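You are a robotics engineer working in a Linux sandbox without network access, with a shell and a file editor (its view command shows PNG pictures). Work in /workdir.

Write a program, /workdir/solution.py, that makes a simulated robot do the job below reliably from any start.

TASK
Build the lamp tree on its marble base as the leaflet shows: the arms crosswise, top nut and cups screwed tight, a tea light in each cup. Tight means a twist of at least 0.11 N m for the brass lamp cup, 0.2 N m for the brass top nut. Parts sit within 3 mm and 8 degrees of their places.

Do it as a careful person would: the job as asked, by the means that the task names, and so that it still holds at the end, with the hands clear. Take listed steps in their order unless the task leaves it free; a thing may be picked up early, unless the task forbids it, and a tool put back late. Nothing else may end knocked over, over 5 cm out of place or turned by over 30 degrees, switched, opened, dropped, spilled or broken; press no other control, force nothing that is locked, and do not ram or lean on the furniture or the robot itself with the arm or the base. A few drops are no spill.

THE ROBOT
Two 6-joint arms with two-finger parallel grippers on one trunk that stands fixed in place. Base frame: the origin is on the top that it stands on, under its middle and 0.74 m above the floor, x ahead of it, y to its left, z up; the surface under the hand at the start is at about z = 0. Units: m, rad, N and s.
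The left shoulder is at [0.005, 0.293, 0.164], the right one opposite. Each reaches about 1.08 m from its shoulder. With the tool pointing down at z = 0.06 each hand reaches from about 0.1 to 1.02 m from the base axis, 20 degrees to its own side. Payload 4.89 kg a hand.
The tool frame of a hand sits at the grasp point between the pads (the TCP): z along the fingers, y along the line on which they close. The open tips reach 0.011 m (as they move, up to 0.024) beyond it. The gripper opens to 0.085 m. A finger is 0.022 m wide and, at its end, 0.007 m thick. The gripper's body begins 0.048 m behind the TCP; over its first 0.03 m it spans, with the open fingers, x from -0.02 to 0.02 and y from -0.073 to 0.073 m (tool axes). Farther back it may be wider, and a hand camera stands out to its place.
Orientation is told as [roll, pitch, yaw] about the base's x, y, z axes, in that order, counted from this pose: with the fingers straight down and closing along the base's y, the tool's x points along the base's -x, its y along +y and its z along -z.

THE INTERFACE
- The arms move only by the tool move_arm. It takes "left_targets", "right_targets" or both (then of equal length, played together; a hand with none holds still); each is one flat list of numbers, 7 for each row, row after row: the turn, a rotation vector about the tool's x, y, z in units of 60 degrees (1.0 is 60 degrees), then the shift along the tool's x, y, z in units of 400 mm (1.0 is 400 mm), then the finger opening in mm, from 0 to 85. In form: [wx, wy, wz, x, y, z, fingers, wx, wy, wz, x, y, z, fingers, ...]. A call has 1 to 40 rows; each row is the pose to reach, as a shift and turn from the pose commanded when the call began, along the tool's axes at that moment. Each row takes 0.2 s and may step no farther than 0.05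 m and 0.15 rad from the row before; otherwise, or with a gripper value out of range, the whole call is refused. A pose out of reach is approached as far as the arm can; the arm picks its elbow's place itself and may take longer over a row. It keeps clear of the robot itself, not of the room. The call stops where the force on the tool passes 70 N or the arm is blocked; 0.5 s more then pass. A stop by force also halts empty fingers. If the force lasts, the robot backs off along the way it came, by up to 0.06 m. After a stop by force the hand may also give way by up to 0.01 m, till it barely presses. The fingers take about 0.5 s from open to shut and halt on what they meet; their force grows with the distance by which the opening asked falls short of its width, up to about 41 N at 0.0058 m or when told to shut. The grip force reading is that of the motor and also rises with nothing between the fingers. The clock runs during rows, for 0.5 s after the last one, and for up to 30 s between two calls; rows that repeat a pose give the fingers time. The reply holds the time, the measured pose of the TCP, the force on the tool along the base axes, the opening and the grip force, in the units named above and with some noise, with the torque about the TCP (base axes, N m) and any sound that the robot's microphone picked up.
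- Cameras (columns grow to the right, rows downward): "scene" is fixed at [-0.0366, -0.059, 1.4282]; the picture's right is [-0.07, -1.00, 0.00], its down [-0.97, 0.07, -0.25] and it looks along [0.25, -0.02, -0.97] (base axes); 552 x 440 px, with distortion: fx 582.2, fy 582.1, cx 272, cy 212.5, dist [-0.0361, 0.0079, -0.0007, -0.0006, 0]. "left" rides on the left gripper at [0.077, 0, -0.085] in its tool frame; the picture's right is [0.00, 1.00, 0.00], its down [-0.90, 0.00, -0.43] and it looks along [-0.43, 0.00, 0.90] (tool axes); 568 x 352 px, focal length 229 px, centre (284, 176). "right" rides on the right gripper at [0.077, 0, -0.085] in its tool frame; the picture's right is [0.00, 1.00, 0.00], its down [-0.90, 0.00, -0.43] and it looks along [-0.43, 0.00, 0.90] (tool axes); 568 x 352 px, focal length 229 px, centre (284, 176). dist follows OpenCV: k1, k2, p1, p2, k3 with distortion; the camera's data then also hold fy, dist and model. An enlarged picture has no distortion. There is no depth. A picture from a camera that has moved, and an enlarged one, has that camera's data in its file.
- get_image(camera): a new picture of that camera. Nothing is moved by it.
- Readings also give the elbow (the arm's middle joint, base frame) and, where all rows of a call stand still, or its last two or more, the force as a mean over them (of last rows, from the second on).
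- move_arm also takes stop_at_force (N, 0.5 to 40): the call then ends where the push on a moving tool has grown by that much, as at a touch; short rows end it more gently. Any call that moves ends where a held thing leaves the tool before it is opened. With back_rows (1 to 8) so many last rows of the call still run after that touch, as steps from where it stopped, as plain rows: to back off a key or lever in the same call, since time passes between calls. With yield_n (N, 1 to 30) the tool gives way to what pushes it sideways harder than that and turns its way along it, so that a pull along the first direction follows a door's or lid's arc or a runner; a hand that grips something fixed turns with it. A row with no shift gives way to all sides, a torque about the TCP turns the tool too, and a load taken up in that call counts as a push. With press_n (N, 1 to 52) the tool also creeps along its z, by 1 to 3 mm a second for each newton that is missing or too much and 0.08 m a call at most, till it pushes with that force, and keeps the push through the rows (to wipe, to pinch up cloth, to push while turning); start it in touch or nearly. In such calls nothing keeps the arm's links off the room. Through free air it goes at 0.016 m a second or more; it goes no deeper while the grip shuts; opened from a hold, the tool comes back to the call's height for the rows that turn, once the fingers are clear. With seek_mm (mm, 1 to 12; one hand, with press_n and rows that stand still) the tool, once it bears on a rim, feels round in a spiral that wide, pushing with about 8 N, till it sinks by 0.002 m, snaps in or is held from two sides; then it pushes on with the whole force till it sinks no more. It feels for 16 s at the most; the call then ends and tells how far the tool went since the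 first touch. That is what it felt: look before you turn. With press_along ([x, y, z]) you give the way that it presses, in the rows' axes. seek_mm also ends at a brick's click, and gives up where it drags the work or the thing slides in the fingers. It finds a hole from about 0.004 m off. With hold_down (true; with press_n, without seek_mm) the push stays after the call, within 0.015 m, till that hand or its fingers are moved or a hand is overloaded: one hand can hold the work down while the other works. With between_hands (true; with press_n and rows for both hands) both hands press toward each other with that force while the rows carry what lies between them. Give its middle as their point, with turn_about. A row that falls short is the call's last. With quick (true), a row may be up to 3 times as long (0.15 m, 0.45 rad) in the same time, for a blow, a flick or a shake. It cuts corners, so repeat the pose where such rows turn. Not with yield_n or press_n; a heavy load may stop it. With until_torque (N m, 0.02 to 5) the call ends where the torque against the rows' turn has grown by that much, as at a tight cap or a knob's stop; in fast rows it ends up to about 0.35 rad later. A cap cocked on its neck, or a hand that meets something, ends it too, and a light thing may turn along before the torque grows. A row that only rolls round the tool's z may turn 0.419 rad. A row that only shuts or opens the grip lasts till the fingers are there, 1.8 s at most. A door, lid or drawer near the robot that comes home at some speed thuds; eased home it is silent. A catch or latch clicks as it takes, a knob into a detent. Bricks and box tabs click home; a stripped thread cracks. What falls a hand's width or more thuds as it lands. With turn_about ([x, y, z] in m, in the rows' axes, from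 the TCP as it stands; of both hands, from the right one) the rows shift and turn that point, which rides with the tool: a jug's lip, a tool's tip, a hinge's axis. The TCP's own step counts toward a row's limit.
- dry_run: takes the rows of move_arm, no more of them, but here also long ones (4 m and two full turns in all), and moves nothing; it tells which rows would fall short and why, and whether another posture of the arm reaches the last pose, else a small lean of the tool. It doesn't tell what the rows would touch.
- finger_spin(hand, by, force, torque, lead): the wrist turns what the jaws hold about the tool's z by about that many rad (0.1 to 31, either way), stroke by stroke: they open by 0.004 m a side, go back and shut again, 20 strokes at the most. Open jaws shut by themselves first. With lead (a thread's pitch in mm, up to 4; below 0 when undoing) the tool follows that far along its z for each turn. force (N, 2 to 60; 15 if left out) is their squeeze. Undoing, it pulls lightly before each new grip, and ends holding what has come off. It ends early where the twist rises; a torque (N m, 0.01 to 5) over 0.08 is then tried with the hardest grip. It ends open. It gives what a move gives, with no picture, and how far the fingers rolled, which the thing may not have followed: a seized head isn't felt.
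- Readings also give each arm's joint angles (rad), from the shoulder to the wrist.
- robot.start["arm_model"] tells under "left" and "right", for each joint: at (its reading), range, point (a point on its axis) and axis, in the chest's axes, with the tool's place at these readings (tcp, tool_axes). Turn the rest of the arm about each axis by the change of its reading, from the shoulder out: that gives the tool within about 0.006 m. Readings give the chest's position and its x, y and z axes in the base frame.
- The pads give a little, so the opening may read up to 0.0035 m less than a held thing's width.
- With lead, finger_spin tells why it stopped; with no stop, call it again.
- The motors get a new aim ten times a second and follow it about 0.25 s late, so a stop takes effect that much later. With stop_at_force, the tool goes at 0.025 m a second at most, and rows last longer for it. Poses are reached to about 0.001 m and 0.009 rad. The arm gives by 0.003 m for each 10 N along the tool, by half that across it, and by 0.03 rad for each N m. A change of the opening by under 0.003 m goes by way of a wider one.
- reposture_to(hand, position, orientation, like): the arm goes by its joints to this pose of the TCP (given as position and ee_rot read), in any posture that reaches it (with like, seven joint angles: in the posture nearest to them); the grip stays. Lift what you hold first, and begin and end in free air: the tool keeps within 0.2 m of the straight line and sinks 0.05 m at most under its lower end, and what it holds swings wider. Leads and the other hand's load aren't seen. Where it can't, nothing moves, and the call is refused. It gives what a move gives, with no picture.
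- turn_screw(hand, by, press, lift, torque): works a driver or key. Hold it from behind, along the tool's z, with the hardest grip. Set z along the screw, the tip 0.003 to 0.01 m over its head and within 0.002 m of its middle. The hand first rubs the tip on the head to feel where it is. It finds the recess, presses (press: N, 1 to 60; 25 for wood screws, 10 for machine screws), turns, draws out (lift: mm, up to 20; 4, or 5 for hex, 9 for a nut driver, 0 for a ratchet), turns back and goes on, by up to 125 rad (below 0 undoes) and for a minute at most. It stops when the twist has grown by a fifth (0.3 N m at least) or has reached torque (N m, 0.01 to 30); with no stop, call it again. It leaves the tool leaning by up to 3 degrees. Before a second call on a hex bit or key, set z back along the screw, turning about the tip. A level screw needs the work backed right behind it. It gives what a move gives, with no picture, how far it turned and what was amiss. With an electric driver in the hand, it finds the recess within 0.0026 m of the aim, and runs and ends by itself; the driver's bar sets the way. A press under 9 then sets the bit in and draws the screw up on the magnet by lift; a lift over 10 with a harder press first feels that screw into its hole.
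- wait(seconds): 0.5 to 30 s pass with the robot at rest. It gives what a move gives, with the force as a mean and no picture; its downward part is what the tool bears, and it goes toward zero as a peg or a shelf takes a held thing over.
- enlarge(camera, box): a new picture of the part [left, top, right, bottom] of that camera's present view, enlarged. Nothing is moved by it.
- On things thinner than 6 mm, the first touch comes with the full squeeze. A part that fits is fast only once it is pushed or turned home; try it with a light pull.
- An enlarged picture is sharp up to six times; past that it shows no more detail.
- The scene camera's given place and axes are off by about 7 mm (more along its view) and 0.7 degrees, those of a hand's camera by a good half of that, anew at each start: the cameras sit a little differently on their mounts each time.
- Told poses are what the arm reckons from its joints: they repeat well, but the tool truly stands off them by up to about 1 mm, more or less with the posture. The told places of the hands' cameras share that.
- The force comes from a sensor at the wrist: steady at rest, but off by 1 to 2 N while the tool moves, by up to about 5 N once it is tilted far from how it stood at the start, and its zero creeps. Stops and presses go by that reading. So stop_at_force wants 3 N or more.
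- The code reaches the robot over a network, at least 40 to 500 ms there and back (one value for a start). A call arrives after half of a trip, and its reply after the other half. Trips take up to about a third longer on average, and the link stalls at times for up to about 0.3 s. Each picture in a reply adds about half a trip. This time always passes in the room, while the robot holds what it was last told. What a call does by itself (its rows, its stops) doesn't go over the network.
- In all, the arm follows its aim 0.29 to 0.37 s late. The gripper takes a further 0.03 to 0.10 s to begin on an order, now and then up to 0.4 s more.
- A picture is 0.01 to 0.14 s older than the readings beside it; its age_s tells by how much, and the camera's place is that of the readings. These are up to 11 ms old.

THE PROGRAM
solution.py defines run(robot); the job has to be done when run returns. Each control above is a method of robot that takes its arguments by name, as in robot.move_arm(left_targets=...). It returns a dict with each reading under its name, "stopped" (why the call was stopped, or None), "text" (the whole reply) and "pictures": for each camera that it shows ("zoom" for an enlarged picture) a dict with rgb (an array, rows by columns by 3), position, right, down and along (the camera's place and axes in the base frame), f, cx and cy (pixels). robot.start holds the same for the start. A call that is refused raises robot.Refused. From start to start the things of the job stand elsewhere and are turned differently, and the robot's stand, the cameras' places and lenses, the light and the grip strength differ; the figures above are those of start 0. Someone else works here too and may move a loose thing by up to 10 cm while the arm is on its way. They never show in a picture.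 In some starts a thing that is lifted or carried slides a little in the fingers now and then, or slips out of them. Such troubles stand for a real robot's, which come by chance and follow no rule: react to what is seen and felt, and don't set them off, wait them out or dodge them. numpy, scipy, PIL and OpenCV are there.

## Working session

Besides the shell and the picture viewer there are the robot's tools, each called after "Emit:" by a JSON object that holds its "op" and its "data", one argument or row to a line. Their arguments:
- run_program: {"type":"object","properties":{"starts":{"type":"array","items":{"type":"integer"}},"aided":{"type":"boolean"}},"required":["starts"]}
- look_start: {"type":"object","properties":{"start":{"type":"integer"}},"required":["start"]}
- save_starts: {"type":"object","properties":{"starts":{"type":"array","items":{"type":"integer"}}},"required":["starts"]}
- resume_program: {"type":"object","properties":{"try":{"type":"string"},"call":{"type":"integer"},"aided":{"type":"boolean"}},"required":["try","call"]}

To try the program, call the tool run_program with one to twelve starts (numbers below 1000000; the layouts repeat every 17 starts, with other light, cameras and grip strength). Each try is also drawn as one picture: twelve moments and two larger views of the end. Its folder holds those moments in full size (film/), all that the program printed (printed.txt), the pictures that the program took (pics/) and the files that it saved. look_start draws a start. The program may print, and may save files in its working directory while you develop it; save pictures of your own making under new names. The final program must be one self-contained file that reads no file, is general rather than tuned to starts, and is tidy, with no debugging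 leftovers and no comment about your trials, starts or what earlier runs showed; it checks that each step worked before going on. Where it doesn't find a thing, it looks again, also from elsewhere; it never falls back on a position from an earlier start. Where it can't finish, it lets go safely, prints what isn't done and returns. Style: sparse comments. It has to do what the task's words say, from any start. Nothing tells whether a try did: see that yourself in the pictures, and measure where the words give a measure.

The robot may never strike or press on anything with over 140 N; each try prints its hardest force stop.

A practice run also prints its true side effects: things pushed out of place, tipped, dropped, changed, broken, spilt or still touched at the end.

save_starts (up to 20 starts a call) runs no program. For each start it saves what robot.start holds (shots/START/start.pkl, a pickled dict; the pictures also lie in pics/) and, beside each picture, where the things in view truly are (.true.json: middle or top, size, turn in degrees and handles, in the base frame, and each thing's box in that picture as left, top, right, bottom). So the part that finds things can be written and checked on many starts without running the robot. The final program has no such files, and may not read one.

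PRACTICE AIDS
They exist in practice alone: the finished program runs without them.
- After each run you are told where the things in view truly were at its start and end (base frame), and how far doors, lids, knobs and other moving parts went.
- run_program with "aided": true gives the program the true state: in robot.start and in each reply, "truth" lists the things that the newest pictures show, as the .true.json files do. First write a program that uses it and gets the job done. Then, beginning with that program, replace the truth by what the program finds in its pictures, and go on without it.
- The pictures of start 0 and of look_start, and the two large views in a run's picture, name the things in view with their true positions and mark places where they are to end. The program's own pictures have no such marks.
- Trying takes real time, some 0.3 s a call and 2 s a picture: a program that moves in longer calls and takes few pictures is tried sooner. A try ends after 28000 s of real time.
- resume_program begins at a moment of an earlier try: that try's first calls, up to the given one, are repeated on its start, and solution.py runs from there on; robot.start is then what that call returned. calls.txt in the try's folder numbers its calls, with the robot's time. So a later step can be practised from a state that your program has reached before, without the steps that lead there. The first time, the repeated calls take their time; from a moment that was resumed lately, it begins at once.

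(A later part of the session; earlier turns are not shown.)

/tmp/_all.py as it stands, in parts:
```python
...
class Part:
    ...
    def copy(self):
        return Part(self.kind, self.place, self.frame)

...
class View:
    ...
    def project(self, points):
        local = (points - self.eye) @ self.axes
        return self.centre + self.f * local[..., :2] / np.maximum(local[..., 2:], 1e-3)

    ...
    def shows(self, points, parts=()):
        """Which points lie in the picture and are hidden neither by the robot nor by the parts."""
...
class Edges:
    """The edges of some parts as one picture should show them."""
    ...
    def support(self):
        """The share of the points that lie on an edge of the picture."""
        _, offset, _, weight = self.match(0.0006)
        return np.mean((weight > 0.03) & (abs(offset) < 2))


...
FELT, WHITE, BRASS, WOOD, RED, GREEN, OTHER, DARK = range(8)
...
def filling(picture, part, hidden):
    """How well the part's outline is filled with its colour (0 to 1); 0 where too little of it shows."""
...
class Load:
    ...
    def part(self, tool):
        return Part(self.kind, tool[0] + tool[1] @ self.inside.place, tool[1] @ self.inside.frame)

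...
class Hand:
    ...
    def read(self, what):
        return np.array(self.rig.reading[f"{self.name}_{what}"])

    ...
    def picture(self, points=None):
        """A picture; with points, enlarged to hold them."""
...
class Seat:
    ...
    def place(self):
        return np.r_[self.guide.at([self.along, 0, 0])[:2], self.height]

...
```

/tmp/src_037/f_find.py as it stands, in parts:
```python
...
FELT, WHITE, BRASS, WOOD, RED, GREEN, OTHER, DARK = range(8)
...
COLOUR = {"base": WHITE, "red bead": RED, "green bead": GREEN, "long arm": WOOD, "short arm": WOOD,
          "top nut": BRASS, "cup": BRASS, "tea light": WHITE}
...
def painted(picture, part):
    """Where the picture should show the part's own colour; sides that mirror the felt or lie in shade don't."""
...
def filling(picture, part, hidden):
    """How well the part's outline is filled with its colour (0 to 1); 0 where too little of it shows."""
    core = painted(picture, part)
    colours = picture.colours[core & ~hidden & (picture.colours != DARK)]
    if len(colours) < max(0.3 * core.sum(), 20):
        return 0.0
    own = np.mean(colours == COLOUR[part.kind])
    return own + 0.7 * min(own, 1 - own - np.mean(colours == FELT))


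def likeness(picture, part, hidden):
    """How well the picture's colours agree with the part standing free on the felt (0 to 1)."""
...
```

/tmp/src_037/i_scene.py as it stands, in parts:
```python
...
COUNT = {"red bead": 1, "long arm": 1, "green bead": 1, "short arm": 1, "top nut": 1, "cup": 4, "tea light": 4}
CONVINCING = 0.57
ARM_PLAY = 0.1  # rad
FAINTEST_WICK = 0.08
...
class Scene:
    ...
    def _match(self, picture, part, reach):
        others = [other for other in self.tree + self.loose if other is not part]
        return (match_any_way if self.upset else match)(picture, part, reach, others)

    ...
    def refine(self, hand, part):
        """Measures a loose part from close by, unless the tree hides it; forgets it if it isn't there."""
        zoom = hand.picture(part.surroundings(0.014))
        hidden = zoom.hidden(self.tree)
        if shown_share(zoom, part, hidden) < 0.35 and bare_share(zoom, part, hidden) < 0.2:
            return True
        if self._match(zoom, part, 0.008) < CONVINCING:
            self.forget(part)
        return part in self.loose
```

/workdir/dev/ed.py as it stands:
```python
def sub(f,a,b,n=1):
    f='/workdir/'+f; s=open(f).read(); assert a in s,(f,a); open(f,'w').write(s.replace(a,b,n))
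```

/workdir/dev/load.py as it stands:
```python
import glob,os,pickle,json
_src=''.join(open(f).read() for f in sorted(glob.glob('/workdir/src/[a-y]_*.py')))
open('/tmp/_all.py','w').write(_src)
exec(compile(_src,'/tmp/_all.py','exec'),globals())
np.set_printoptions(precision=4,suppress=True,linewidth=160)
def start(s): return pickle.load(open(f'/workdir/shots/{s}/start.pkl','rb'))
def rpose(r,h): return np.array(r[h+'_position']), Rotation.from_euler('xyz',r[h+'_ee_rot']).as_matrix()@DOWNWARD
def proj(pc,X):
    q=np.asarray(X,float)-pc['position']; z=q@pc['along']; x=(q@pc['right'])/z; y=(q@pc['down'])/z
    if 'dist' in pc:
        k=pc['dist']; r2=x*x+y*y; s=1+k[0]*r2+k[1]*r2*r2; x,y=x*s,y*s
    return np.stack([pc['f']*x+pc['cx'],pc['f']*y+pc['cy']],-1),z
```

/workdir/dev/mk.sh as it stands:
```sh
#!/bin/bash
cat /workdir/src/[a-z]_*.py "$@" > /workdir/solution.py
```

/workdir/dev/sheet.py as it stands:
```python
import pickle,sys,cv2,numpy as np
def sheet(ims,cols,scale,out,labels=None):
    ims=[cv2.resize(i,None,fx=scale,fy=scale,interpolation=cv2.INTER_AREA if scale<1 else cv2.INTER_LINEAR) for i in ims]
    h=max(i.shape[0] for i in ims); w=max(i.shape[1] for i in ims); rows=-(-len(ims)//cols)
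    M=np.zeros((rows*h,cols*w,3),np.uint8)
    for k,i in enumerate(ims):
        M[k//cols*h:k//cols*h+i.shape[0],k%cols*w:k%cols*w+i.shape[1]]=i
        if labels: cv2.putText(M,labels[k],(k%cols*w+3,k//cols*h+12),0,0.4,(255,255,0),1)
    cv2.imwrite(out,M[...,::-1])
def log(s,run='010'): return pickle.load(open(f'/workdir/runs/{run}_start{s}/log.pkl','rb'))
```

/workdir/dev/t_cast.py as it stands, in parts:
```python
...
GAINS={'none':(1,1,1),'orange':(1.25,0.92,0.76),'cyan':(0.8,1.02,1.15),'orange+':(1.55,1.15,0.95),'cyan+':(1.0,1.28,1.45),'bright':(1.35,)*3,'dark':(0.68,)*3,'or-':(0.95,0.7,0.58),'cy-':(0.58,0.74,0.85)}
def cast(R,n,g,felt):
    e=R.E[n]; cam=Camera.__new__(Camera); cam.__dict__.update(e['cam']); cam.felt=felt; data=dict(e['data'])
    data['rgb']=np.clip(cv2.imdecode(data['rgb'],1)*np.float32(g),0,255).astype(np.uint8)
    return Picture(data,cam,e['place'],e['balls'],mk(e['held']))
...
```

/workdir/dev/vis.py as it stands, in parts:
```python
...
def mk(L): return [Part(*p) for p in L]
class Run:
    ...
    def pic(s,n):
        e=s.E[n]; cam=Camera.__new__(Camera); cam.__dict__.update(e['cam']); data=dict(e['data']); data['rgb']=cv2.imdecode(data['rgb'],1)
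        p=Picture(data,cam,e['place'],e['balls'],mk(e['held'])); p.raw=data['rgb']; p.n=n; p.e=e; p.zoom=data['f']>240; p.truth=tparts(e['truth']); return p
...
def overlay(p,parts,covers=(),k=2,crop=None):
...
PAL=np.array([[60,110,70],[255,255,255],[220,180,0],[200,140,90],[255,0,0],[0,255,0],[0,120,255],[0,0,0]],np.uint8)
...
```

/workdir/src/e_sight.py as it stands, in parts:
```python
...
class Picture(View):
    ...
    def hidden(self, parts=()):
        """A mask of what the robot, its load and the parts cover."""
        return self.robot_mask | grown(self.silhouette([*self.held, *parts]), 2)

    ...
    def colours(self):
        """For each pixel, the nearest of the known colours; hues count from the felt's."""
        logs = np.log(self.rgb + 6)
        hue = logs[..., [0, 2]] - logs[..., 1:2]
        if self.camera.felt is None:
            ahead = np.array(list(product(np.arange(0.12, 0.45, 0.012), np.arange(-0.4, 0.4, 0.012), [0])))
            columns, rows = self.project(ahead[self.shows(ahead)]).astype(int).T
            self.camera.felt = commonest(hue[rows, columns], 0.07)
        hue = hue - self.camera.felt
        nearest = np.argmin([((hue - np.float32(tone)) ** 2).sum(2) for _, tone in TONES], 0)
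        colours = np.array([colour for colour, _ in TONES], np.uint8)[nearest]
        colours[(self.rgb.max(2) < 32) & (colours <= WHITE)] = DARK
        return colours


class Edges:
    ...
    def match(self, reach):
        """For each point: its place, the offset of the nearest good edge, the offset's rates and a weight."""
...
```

```bash
cd /workdir && python - <<'E'
exec(open('dev/ed.py').read())
sub('src/e_sight.py','''        colours[(self.rgb.max(2) < 32) & (colours <= WHITE)] = DARK
''','''        brightness = self.rgb.max(2)
        colours[(brightness < 32) & (colours <= WHITE)] = DARK
        colours[(brightness > 235) & ((colours == FELT) | (colours == OTHER))] = WHITE
''')
E
cat > dev/t_cast2.py <<'E'
exec(open('dev/t_cast.py').read().split('stats=')[0])
out=[]
for name in sys.argv[1:]:
    R=Run(name); firsts=[n for n,e in R.E.items() if e['cam']['felt'] is None and e['data']['f']<240][:2]
    G={g:GAINS[g] for g in('none','bright','orange+')}
    felts={g:[] for g in G}
    for g,v in G.items():
        for n in firsts: p=cast(R,n,v,None); p.colours; felts[g].append(p.camera.felt)
    for n,e in R.E.items():
        if e['cam']['felt'] is None: continue
        c=int(np.argmin([np.linalg.norm(f-e['cam']['felt']) for f in felts['none']]))
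        for m in [m for m in e.get('matches',[]) if m['merit']>0.6 and m['after'][0] in('cup','top nut')]:
            for g,v in G.items():
                p=cast(R,n,v,felts[g][c]); t=Part('tea light',m['after'][1]); cov=mk(m['covers'])
                if filling(p,t,p.hidden(cov))>0.15: out.append((round(float(match(p,t,0.012,cov)),2),g,name,n,m['after'][0]))
print(len(out),sorted(out)[::-1][:8])
E
export MALLOC_TRIM_THRESHOLD_=2000000000 MALLOC_MMAP_THRESHOLD_=2000000000
(python dev/t_cast.py 036_start5{0,8,9} 036_start6{0,1,2} > /tmp/c1.txt 2>&1 & python dev/t_cast.py 036_start6{3,4,5,6,7,8} > /tmp/c2.txt 2>&1; wait); cat /tmp/c1.txt /tmp/c2.txt | grep -v '\[\]'
(python dev/t_cast2.py 036_start5{0,8,9} 036_start6{0,1,2} > /tmp/c1.txt 2>&1 & python dev/t_cast2.py 036_start6{3,4,5,6,7,8} > /tmp/c2.txt 2>&1; wait); cat /tmp/c1.txt /tmp/c2.txt
```

```text
orange+ {'red bead': '0/12', 'long arm': '1/12', 'green bead': '0/12', 'short arm': '1/13', 'top nut': '0/15', 'cup': '0/60', 'tea light': '0/61'} [('036_start60', 12, 'long arm', 0.47), ('036_start62', 14, 'short arm', 0.54)]
cy- {'red bead': '0/12', 'long arm': '0/12', 'green bead': '0/12', 'short arm': '0/13', 'top nut': '0/15', 'cup': '1/60', 'tea light': '0/61'} [('036_start60', 94, 'cup', 0.57)]
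6 [(0.53, 'bright', '036_start59', 77, 'cup'), (0.5, 'orange+', '036_start59', 77, 'cup'), (0.49, 'bright', '036_start60', 94, 'cup'), (0.43, 'orange+', '036_start60', 94, 'cup'), (0.39, 'none', '036_start60', 94, 'cup'), (0.26, 'none', '036_start59', 77, 'cup')]
3 [(0.29, 'orange+', '036_start64', 83, 'cup'), (0.22, 'bright', '036_start64', 83, 'cup'), (0.15, 'none', '036_start64', 83, 'cup')]
```

```bash
cd /workdir && cat > /tmp/v.py <<'E'
exec(open('dev/vis.py').read())
rows=[]
for d in sorted(glob.glob('runs/03[56]_start*/log.pkl')):
    name=d.split('/')[1]; R=Run(name)
    for n,e in R.E.items():
        for m in e.get('matches',[]):
            if m['reach']==0.008: rows.append((round(float(m['merit']),2),name,n,m['after'][0]))
rows.sort(); print(len(rows),rows[:40])
ims=[];lab=[]
for r in rows[:16]:
    R=Run(r[1]); p=R.pic(r[2]); m=[m for m in p.e['matches'] if m['reach']==0.008][0]
    im=overlay(p,[Part(*m['after'])],mk(m['covers']),k=1); s=min(380/im.shape[1],240/im.shape[0])
    ims.append(cv2.resize(im,None,fx=s,fy=s,interpolation=cv2.INTER_AREA)); lab.append(str(r))
sheet(ims,4,1,'/tmp/low.png',lab)
E
python /tmp/v.py
```

```text
409 [(0.0, '035_start53', 74, 'cup'), (0.0, '035_start54', 86, 'cup'), (0.0, '035_start56', 54, 'short arm'), (0.0, '036_start58', 69, 'cup'), (0.0, '036_start67', 52, 'green bead'), (0.69, '036_start59', 77, 'cup'), (0.69, '036_start62', 44, 'green bead'), (0.7, '036_start60', 94, 'cup'), (0.71, '035_start52', 50, 'green bead'), (0.74, '035_start54', 45, 'green bead'), (0.74, '036_start60', 52, 'green bead'), (0.74, '036_start63', 74, 'green bead'), (0.75, '036_start58', 47, 'green bead'), (0.76, '035_start47', 55, 'green bead'), (0.76, '035_start49', 48, 'green bead'), (0.76, '035_start51', 48, 'green bead'), (0.76, '036_start61',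 45, 'green bead'), (0.76, '036_start63', 73, 'green bead'), (0.76, '036_start64', 52, 'green bead'), (0.76, '036_start64', 83, 'cup'), (0.76, '036_start66', 51, 'green bead'), (0.77, '035_start53', 52, 'green bead'), (0.77, '036_start67', 56, 'green bead'), (0.77, '036_start68', 51, 'green bead'), (0.78, '035_start46', 76, 'green bead'), (0.78, '035_start48', 51, 'green bead'), (0.78, '035_start56', 47, 'green bead'), (0.78, '036_start50', 53, 'green bead'), (0.78, '036_start59', 41, 'green bead'), (0.79, '035_start55', 47, 'green bead'), (0.79, '035_start57', 44, 'green bead'), (0.8, '035_start53', 109, 'cup'), (0.81, '036_start65', 49, 'green bead'), (0.82, '035_start47', 79, 'cup'), (0.82, '036_start60', 45, 'long arm'), (0.83, '036_start60', 106, 'cup'), (0.83, '036_start65', 91, 'cup'), (0.84, '035_start48', 93, 'cup'), (0.84, '035_start53', 45, 'long arm'), (0.84, '035_start53', 105, 'cup')]
```

View /tmp/low.png

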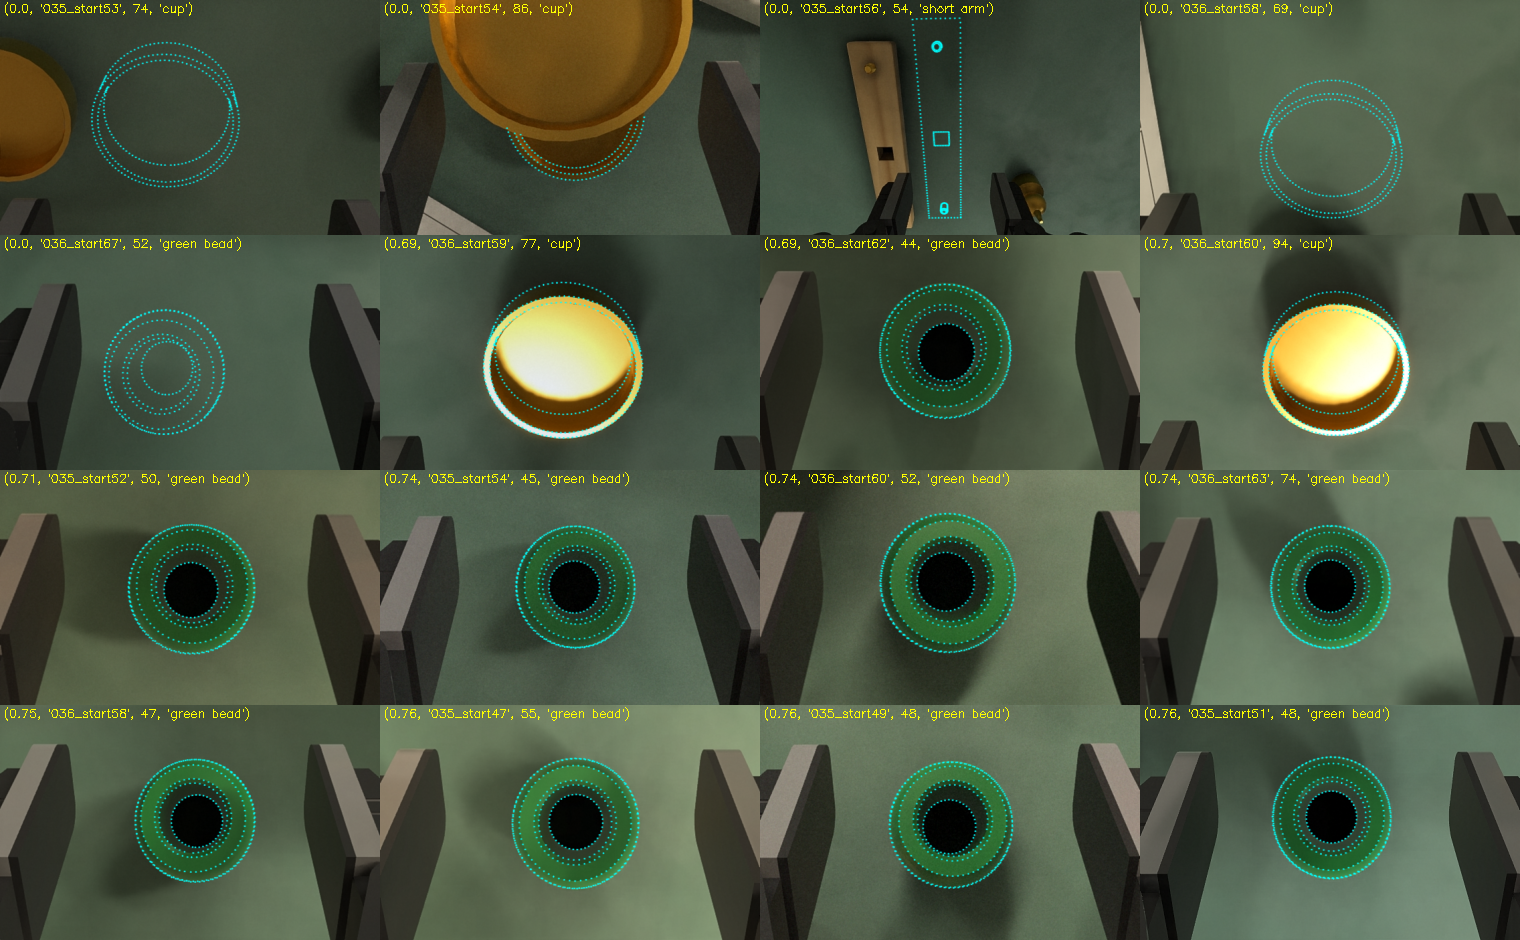

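```bash
cd /workdir && cat > dev/t_cast3.py <<'E'
exec(open('dev/t_cast.py').read().split('stats=')[0])
wrong=[];fill=[];rng=np.random.default_rng(0)
for name in sys.argv[1:]:
    R=Run(name); firsts=[n for n,e in R.E.items() if e['cam']['felt'] is None and e['data']['f']<240][:2]
    G={g:GAINS[g] for g in('none','bright','orange+','dark','cyan+')}
    felts={g:[] for g in G}
    for g,v in G.items():
        for n in firsts: p=cast(R,n,v,None); p.colours; felts[g].append(p.camera.felt)
    for n,e in R.E.items():
        if e['cam']['felt'] is None: continue
        c=int(np.argmin([np.linalg.norm(f-e['cam']['felt']) for f in felts['none']]))
        for m in [m for m in e.get('matches',[]) if m['merit']>0.6 and m['reach']==0.008]:
            p=cast(R,n,G['none'],felts['none'][c]); true=Part(*m['after'])
            for k in range(2):
                t=true.copy(); a=rng.uniform(0,7); t.place=t.place+rng.uniform(0.008,0.02)*np.array([np.cos(a),np.sin(a),0]); s=t.place.copy()
                merit=match(p,t,0.008,mk(m['covers'])); err=np.linalg.norm(t.place-true.place)
                if err>0.003: wrong.append((round(float(merit),2),t.kind,round(float(err*1000)),round(float(np.linalg.norm(t.place-s)*1000))))
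        for f in e['fits']:
            d=list(f['doubt'])
            if len(f['after'])==1 and d[0] in(0.002,0.004) and d[2]>=0.004 and f['support']>0.5 and f['pivot'] is None:
                for g,v in G.items():
                    p=cast(R,n,v,felts[g][c]); fill.append((round(float(filling(p,Part(*f['after'][0]),p.hidden())),2),g,f['after'][0][0],name[-2:],n))
wrong.sort(reverse=True); print(len(wrong),wrong[:14]); print([w for w in wrong if w[3]<=4][:8]); print(len(fill),sorted(fill)[:14])
E
export MALLOC_TRIM_THRESHOLD_=2000000000 MALLOC_MMAP_THRESHOLD_=2000000000
(python dev/t_cast3.py 036_start5{0,8,9} 036_start6{0,1,2} > /tmp/c1.txt 2>&1 & python dev/t_cast3.py 036_start6{3,4,5,6,7,8} > /tmp/c2.txt 2>&1; wait); cat /tmp/c1.txt /tmp/c2.txt
```

```text
116 [(0.78, 'long arm', 3, 11), (0.71, 'short arm', 5, 12), (0.71, 'short arm', 5, 9), (0.7, 'long arm', 7, 10), (0.66, 'short arm', 5, 10), (0.64, 'short arm', 9, 11), (0.61, 'short arm', 9, 13), (0.53, 'cup', 3, 11), (0.48, 'tea light', 3, 12), (0.48, 'cup', 4, 9), (0.47, 'top nut', 4, 9), (0.47, 'cup', 4, 12), (0.47, 'cup', 4, 12), (0.45, 'cup', 4, 9)]
[]
540 [(0.49, 'cyan+', 'cup', '60', 100), (0.49, 'orange+', 'cup', '60', 100), (0.5, 'bright', 'cup', '60', 100), (0.52, 'dark', 'cup', '60', 100), (0.57, 'none', 'cup', '60', 100), (0.67, 'dark', 'green bead', '50', 58), (0.67, 'dark', 'green bead', '62', 49), (0.67, 'orange+', 'cup', '61', 93), (0.68, 'bright', 'green bead', '62', 49), (0.68, 'cyan+', 'green bead', '50', 58), (0.68, 'cyan+', 'green bead', '62', 49), (0.68, 'dark', 'green bead', '59', 46), (0.68, 'dark', 'green bead', '60', 57), (0.68, 'none', 'green bead', '50', 58)]
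120 [(0.71, 'short arm', 4, 12), (0.7, 'short arm', 5, 10), (0.69, 'short arm', 5, 8), (0.68, 'short arm', 7, 12), (0.68, 'short arm', 7, 12), (0.64, 'long arm', 11, 10), (0.61, 'short arm', 12, 8), (0.59, 'short arm', 12, 11), (0.59, 'short arm', 12, 11), (0.58, 'short arm', 12, 9), (0.53, 'cup', 4, 10), (0.47, 'cup', 4, 13), (0.46, 'cup', 4, 12), (0.46, 'cup', 4, 11)]
[(0.17, 'tea light', 17, 2), (0.14, 'tea light', 19, 3), (0.12, 'top nut', 16, 4), (0.07, 'tea light', 19, 2)]
540 [(0.58, 'orange+', 'short arm', '63', 87), (0.67, 'dark', 'green bead', '65', 54), (0.67, 'dark', 'green bead', '67', 61), (0.68, 'bright', 'green bead', '65', 54), (0.68, 'cyan+', 'green bead', '65', 54), (0.68, 'cyan+', 'green bead', '67', 61), (0.68, 'none', 'green bead', '65', 54), (0.68, 'none', 'green bead', '67', 61), (0.68, 'orange+', 'green bead', '65', 54), (0.69, 'bright', 'green bead', '67', 61), (0.69, 'dark', 'green bead', '63', 79), (0.69, 'orange+', 'green bead', '67', 61), (0.7, 'cyan+', 'green bead', '63', 79), (0.7, 'dark', 'green bead', '64', 57)]
```

```bash
cd /workdir && cat > /tmp/v.py <<'E'
exec(open('dev/vis.py').read())
ims=[]
for name,n in(('036_start60',100),('036_start60',94),('036_start59',77),('036_start61',93)):
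    p=Run(name).pic(n); ims+=[p.raw,PAL[p.colours]]
sheet(ims,4,0.66,'/tmp/low.png')
E
python /tmp/v.py
```

```text
(no output)
```

View /tmp/low.png

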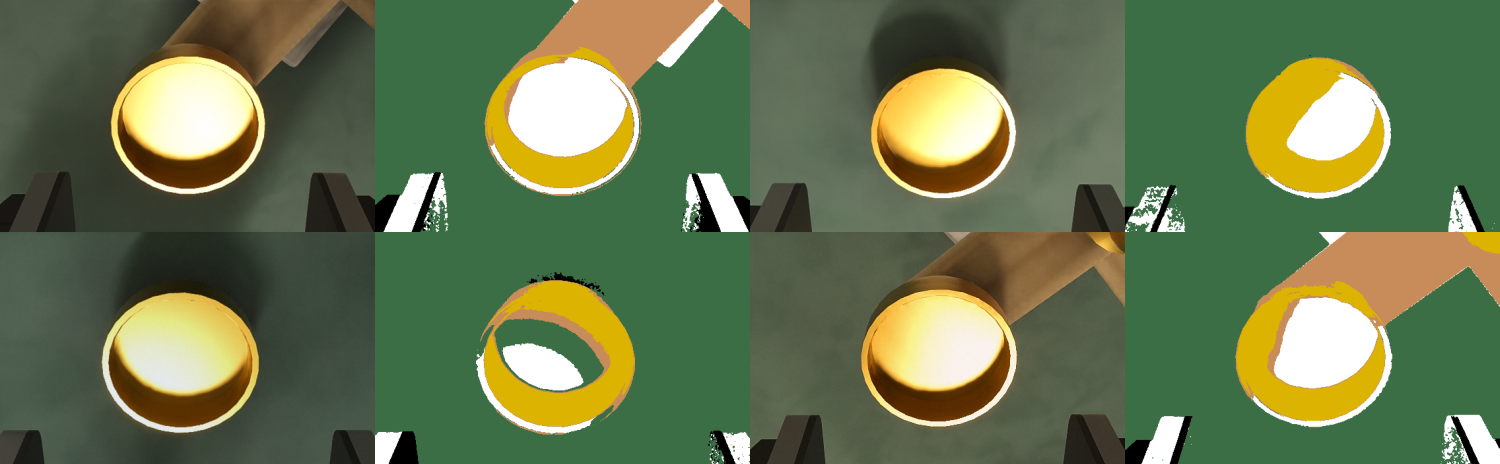

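```bash
cd /workdir && cat > /tmp/v.py <<'E'
exec(open('dev/vis.py').read())
out=[]
for d in sorted(glob.glob('runs/03[56]_start*/log.pkl')):
    name=d.split('/')[1]; R=Run(name)
    firsts=[n for n,e in R.E.items() if e['cam']['felt'] is None and e['data']['f']<240][:2]; ref=[]
    for n in firsts:
        p=R.pic(n); p.colours
        ahead=np.array(list(product(np.arange(0.12,0.45,0.012),np.arange(-0.4,0.4,0.012),[0]))); c,r=p.project(ahead[p.shows(ahead)]).astype(int).T
        ref.append((p.camera.felt,np.median(p.rgb[r,c,1][p.colours[r,c]==FELT])))
    best=(0,0)
    for n,e in list(R.E.items())[::2]:
        if e['cam']['felt'] is None: continue
        g=min(ref,key=lambda f:np.linalg.norm(f[0]-e['cam']['felt']))[1]; p=R.pic(n)
        logs=np.log(p.rgb+6); hue=logs[...,[0,2]]-logs[...,1:2]-p.camera.felt
        m=ndimage.binary_erosion(np.linalg.norm(hue,axis=2)<0.07,iterations=4)
        if m.sum()>3000: best=max(best,(round(float(np.percentile(p.rgb[...,1][m],99.5)/g),2),n))
    out.append((best,name[-2:],[int(r[1]) for r in ref]))
print(sorted(out,reverse=True))
E
python /tmp/v.py
```

```text
[((2.84, 35), '67', [71, 92]), ((2.32, 117), '49', [89, 66]), ((2.2, 11), '68', [87, 87]), ((2.16, 87), '62', [73, 78]), ((2.09, 53), '50', [80, 103]), ((2.08, 33), '51', [94, 82]), ((2.07, 29), '58', [89, 101]), ((2.05, 131), '56', [79, 87]), ((2.02, 67), '57', [78, 76]), ((2.02, 37), '64', [82, 90]), ((2.0, 118), '66', [108, 82]), ((1.94, 33), '47', [111, 90]), ((1.94, 17), '60', [85, 92]), ((1.92, 55), '61', [97, 89]), ((1.9, 53), '55', [86, 91]), ((1.88, 65), '53', [88, 72]), ((1.87, 59), '50', [80, 100]), ((1.78, 50), '48', [107, 98]), ((1.75, 109), '59', [88, 86]), ((1.72, 41), '65', [96, 90]), ((1.71, 135), '52', [98, 74]), ((1.71, 21), '54', [97, 88]), ((1.43,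 67), '63', [96, 117]), ((1.39, 82), '46', [117, 101])]
```

```bash
cd /workdir && python - <<'E'
exec(open('dev/ed.py').read())
sub('src/f_find.py','''    core = painted(picture, part)
    colours = picture.colours[core & ~hidden & (picture.colours != DARK)]
''','''    core = painted(picture, part)
    glare = (picture.colours == WHITE) & (COLOUR[part.kind] == BRASS)
    colours = picture.colours[core & ~hidden & ~glare & (picture.colours != DARK)]
''')
sub('src/i_scene.py','CONVINCING = 0.57\n','CONVINCING, CONFIRMING = 0.57, 0.42\n')
sub('src/i_scene.py','self._match(zoom, part, 0.008) < CONVINCING','self._match(zoom, part, 0.008) < CONFIRMING')
E
export MALLOC_TRIM_THRESHOLD_=2000000000 MALLOC_MMAP_THRESHOLD_=2000000000
(python dev/t_cast3.py 036_start5{0,8,9} 036_start6{0,1,2} > /tmp/c1.txt 2>&1 & python dev/t_cast3.py 036_start6{3,4,5,6,7,8} > /tmp/c2.txt 2>&1; wait); cat /tmp/c1.txt /tmp/c2.txt | cut -c1-400
cat > /tmp/v.py <<'E'
exec(open('dev/vis.py').read())
import sys
# all logged matches: old merit vs merit with the present colour rules
up=[];down=[]
for name in sys.argv[1:]:
    R=Run(name)
    for n,e in R.E.items():
        for m in e.get('matches',[]):
            if m['after'][0] not in('cup','top nut','tea light'): continue
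            p=R.pic(n); part=Part(*m['after']); cov=mk(m['covers'])
            E=Edges(p,[part],cov); sup=E.support() if len(E.points)>12 else 0
            new=likeness(p,part,p.hidden(cov))**0.75*np.sqrt(sup)
            if m['merit']<0.6: up.append((round(float(new),2),round(float(m['merit']),2),part.kind,name[-2:],n))
            else: down.append((round(float(new),2),round(float(m['merit']),2),part.kind,name[-2:],n))
print(len(up),sorted(up,reverse=True)[:12]); print(len(down),sorted(down)[:8])
E
(python /tmp/v.py $(ls runs | grep 035_) > /tmp/c1.txt 2>&1 & python /tmp/v.py $(ls runs | grep 036_) > /tmp/c2.txt 2>&1; wait); cat /tmp/c1.txt /tmp/c2.txt
```

```text
116 [(0.78, 'long arm', 3, 11), (0.71, 'short arm', 5, 12), (0.71, 'short arm', 5, 9), (0.7, 'long arm', 7, 10), (0.66, 'short arm', 5, 10), (0.64, 'short arm', 9, 11), (0.61, 'short arm', 9, 13), (0.53, 'cup', 3, 11), (0.48, 'tea light', 3, 12), (0.48, 'cup', 4, 12), (0.48, 'cup', 4, 9), (0.47, 'top nut', 4, 9), (0.47, 'cup', 4, 12), (0.45, 'cup', 4, 9)]
[]
540 [(0.49, 'dark', 'cup', '60', 100), (0.67, 'dark', 'green bead', '50', 58), (0.67, 'dark', 'green bead', '62', 49), (0.68, 'bright', 'green bead', '62', 49), (0.68, 'cyan+', 'green bead', '50', 58), (0.68, 'cyan+', 'green bead', '62', 49), (0.68, 'dark', 'cup', '61', 93), (0.68, 'dark', 'green bead', '59', 46), (0.68, 'dark', 'green bead', '60', 57), (0.68, 'none', 'green bead', '50', 58), (0.6
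120 [(0.71, 'short arm', 4, 12), (0.7, 'short arm', 5, 10), (0.69, 'short arm', 5, 8), (0.68, 'short arm', 7, 12), (0.68, 'short arm', 7, 12), (0.64, 'long arm', 11, 10), (0.61, 'short arm', 12, 8), (0.59, 'short arm', 12, 11), (0.59, 'short arm', 12, 11), (0.58, 'short arm', 12, 9), (0.53, 'cup', 4, 10), (0.47, 'cup', 4, 13), (0.46, 'cup', 4, 12), (0.46, 'cup', 4, 11)]
[(0.17, 'tea light', 17, 2), (0.14, 'tea light', 19, 3), (0.12, 'top nut', 16, 4), (0.07, 'tea light', 19, 2)]
540 [(0.58, 'orange+', 'short arm', '63', 87), (0.67, 'dark', 'green bead', '65', 54), (0.67, 'dark', 'green bead', '67', 61), (0.68, 'bright', 'green bead', '65', 54), (0.68, 'cyan+', 'green bead', '65', 54), (0.68, 'cyan+', 'green bead', '67', 61), (0.68, 'none', 'green bead', '65', 54), (0.68, 'none', 'green bead', '67', 61), (0.68, 'orange+', 'green bead', '65', 54), (0.69, 'bright', 'green be
71 [(0.5, 0.5, 'top nut', '56', 16), (0.5, 0.5, 'top nut', '52', 16), (0.47, 0.47, 'top nut', '57', 16), (0.46, 0.46, 'top nut', '55', 16), (0.46, 0.46, 'top nut', '49', 19), (0.46, 0.46, 'top nut', '49', 17), (0.45, 0.45, 'top nut', '49', 18), (0.45, 0.45, 'top nut', '47', 15), (0.44, 0.45, 'top nut', '55', 17), (0.44, 0.44, 'top nut', '52', 17), (0.44, 0.44, 'top nut', '51', 17), (0.44, 0.44, 'top nut', '48', 14)]
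253 [(0.65, 0.65, 'tea light', '52', 34), (0.67, 0.67, 'tea light', '47', 29), (0.69, 0.69, 'tea light', '47', 30), (0.69, 0.69, 'tea light', '48', 23), (0.7, 0.7, 'tea light', '49', 28), (0.7, 0.7, 'tea light', '49', 30), (0.7, 0.7, 'tea light', '52', 29), (0.7, 0.7, 'tea light', '52', 30)]
79 [(0.5, 0.5, 'top nut', '59', 16), (0.48, 0.48, 'top nut', '66', 16), (0.48, 0.48, 'top nut', '61', 16), (0.48, 0.48, 'top nut', '58', 18), (0.47, 0.47, 'top nut', '50', 17), (0.46, 0.46, 'top nut', '67', 15), (0.46, 0.46, 'top nut', '64', 18), (0.46, 0.46, 'top nut', '63', 17), (0.46, 0.46, 'top nut', '60', 17), (0.45, 0.45, 'top nut', '64', 21), (0.45, 0.45, 'top nut', '60', 15), (0.45, 0.44, 'top nut', '58', 17)]
276 [(0.67, 0.67, 'tea light', '59', 25), (0.68, 0.68, 'tea light', '65', 22), (0.69, 0.69, 'cup', '59', 77), (0.69, 0.69, 'tea light', '64', 36), (0.7, 0.7, 'tea light', '58', 28), (0.7, 0.7, 'tea light', '59', 24), (0.7, 0.7, 'tea light', '60', 24), (0.7, 0.7, 'tea light', '60', 26)]
```

```bash
cd /workdir && dev/mk.sh dev/dbg.py dev/r2.py && python -c "import ast;ast.parse(open('solution.py').read())"
```

```text
(no output)
```

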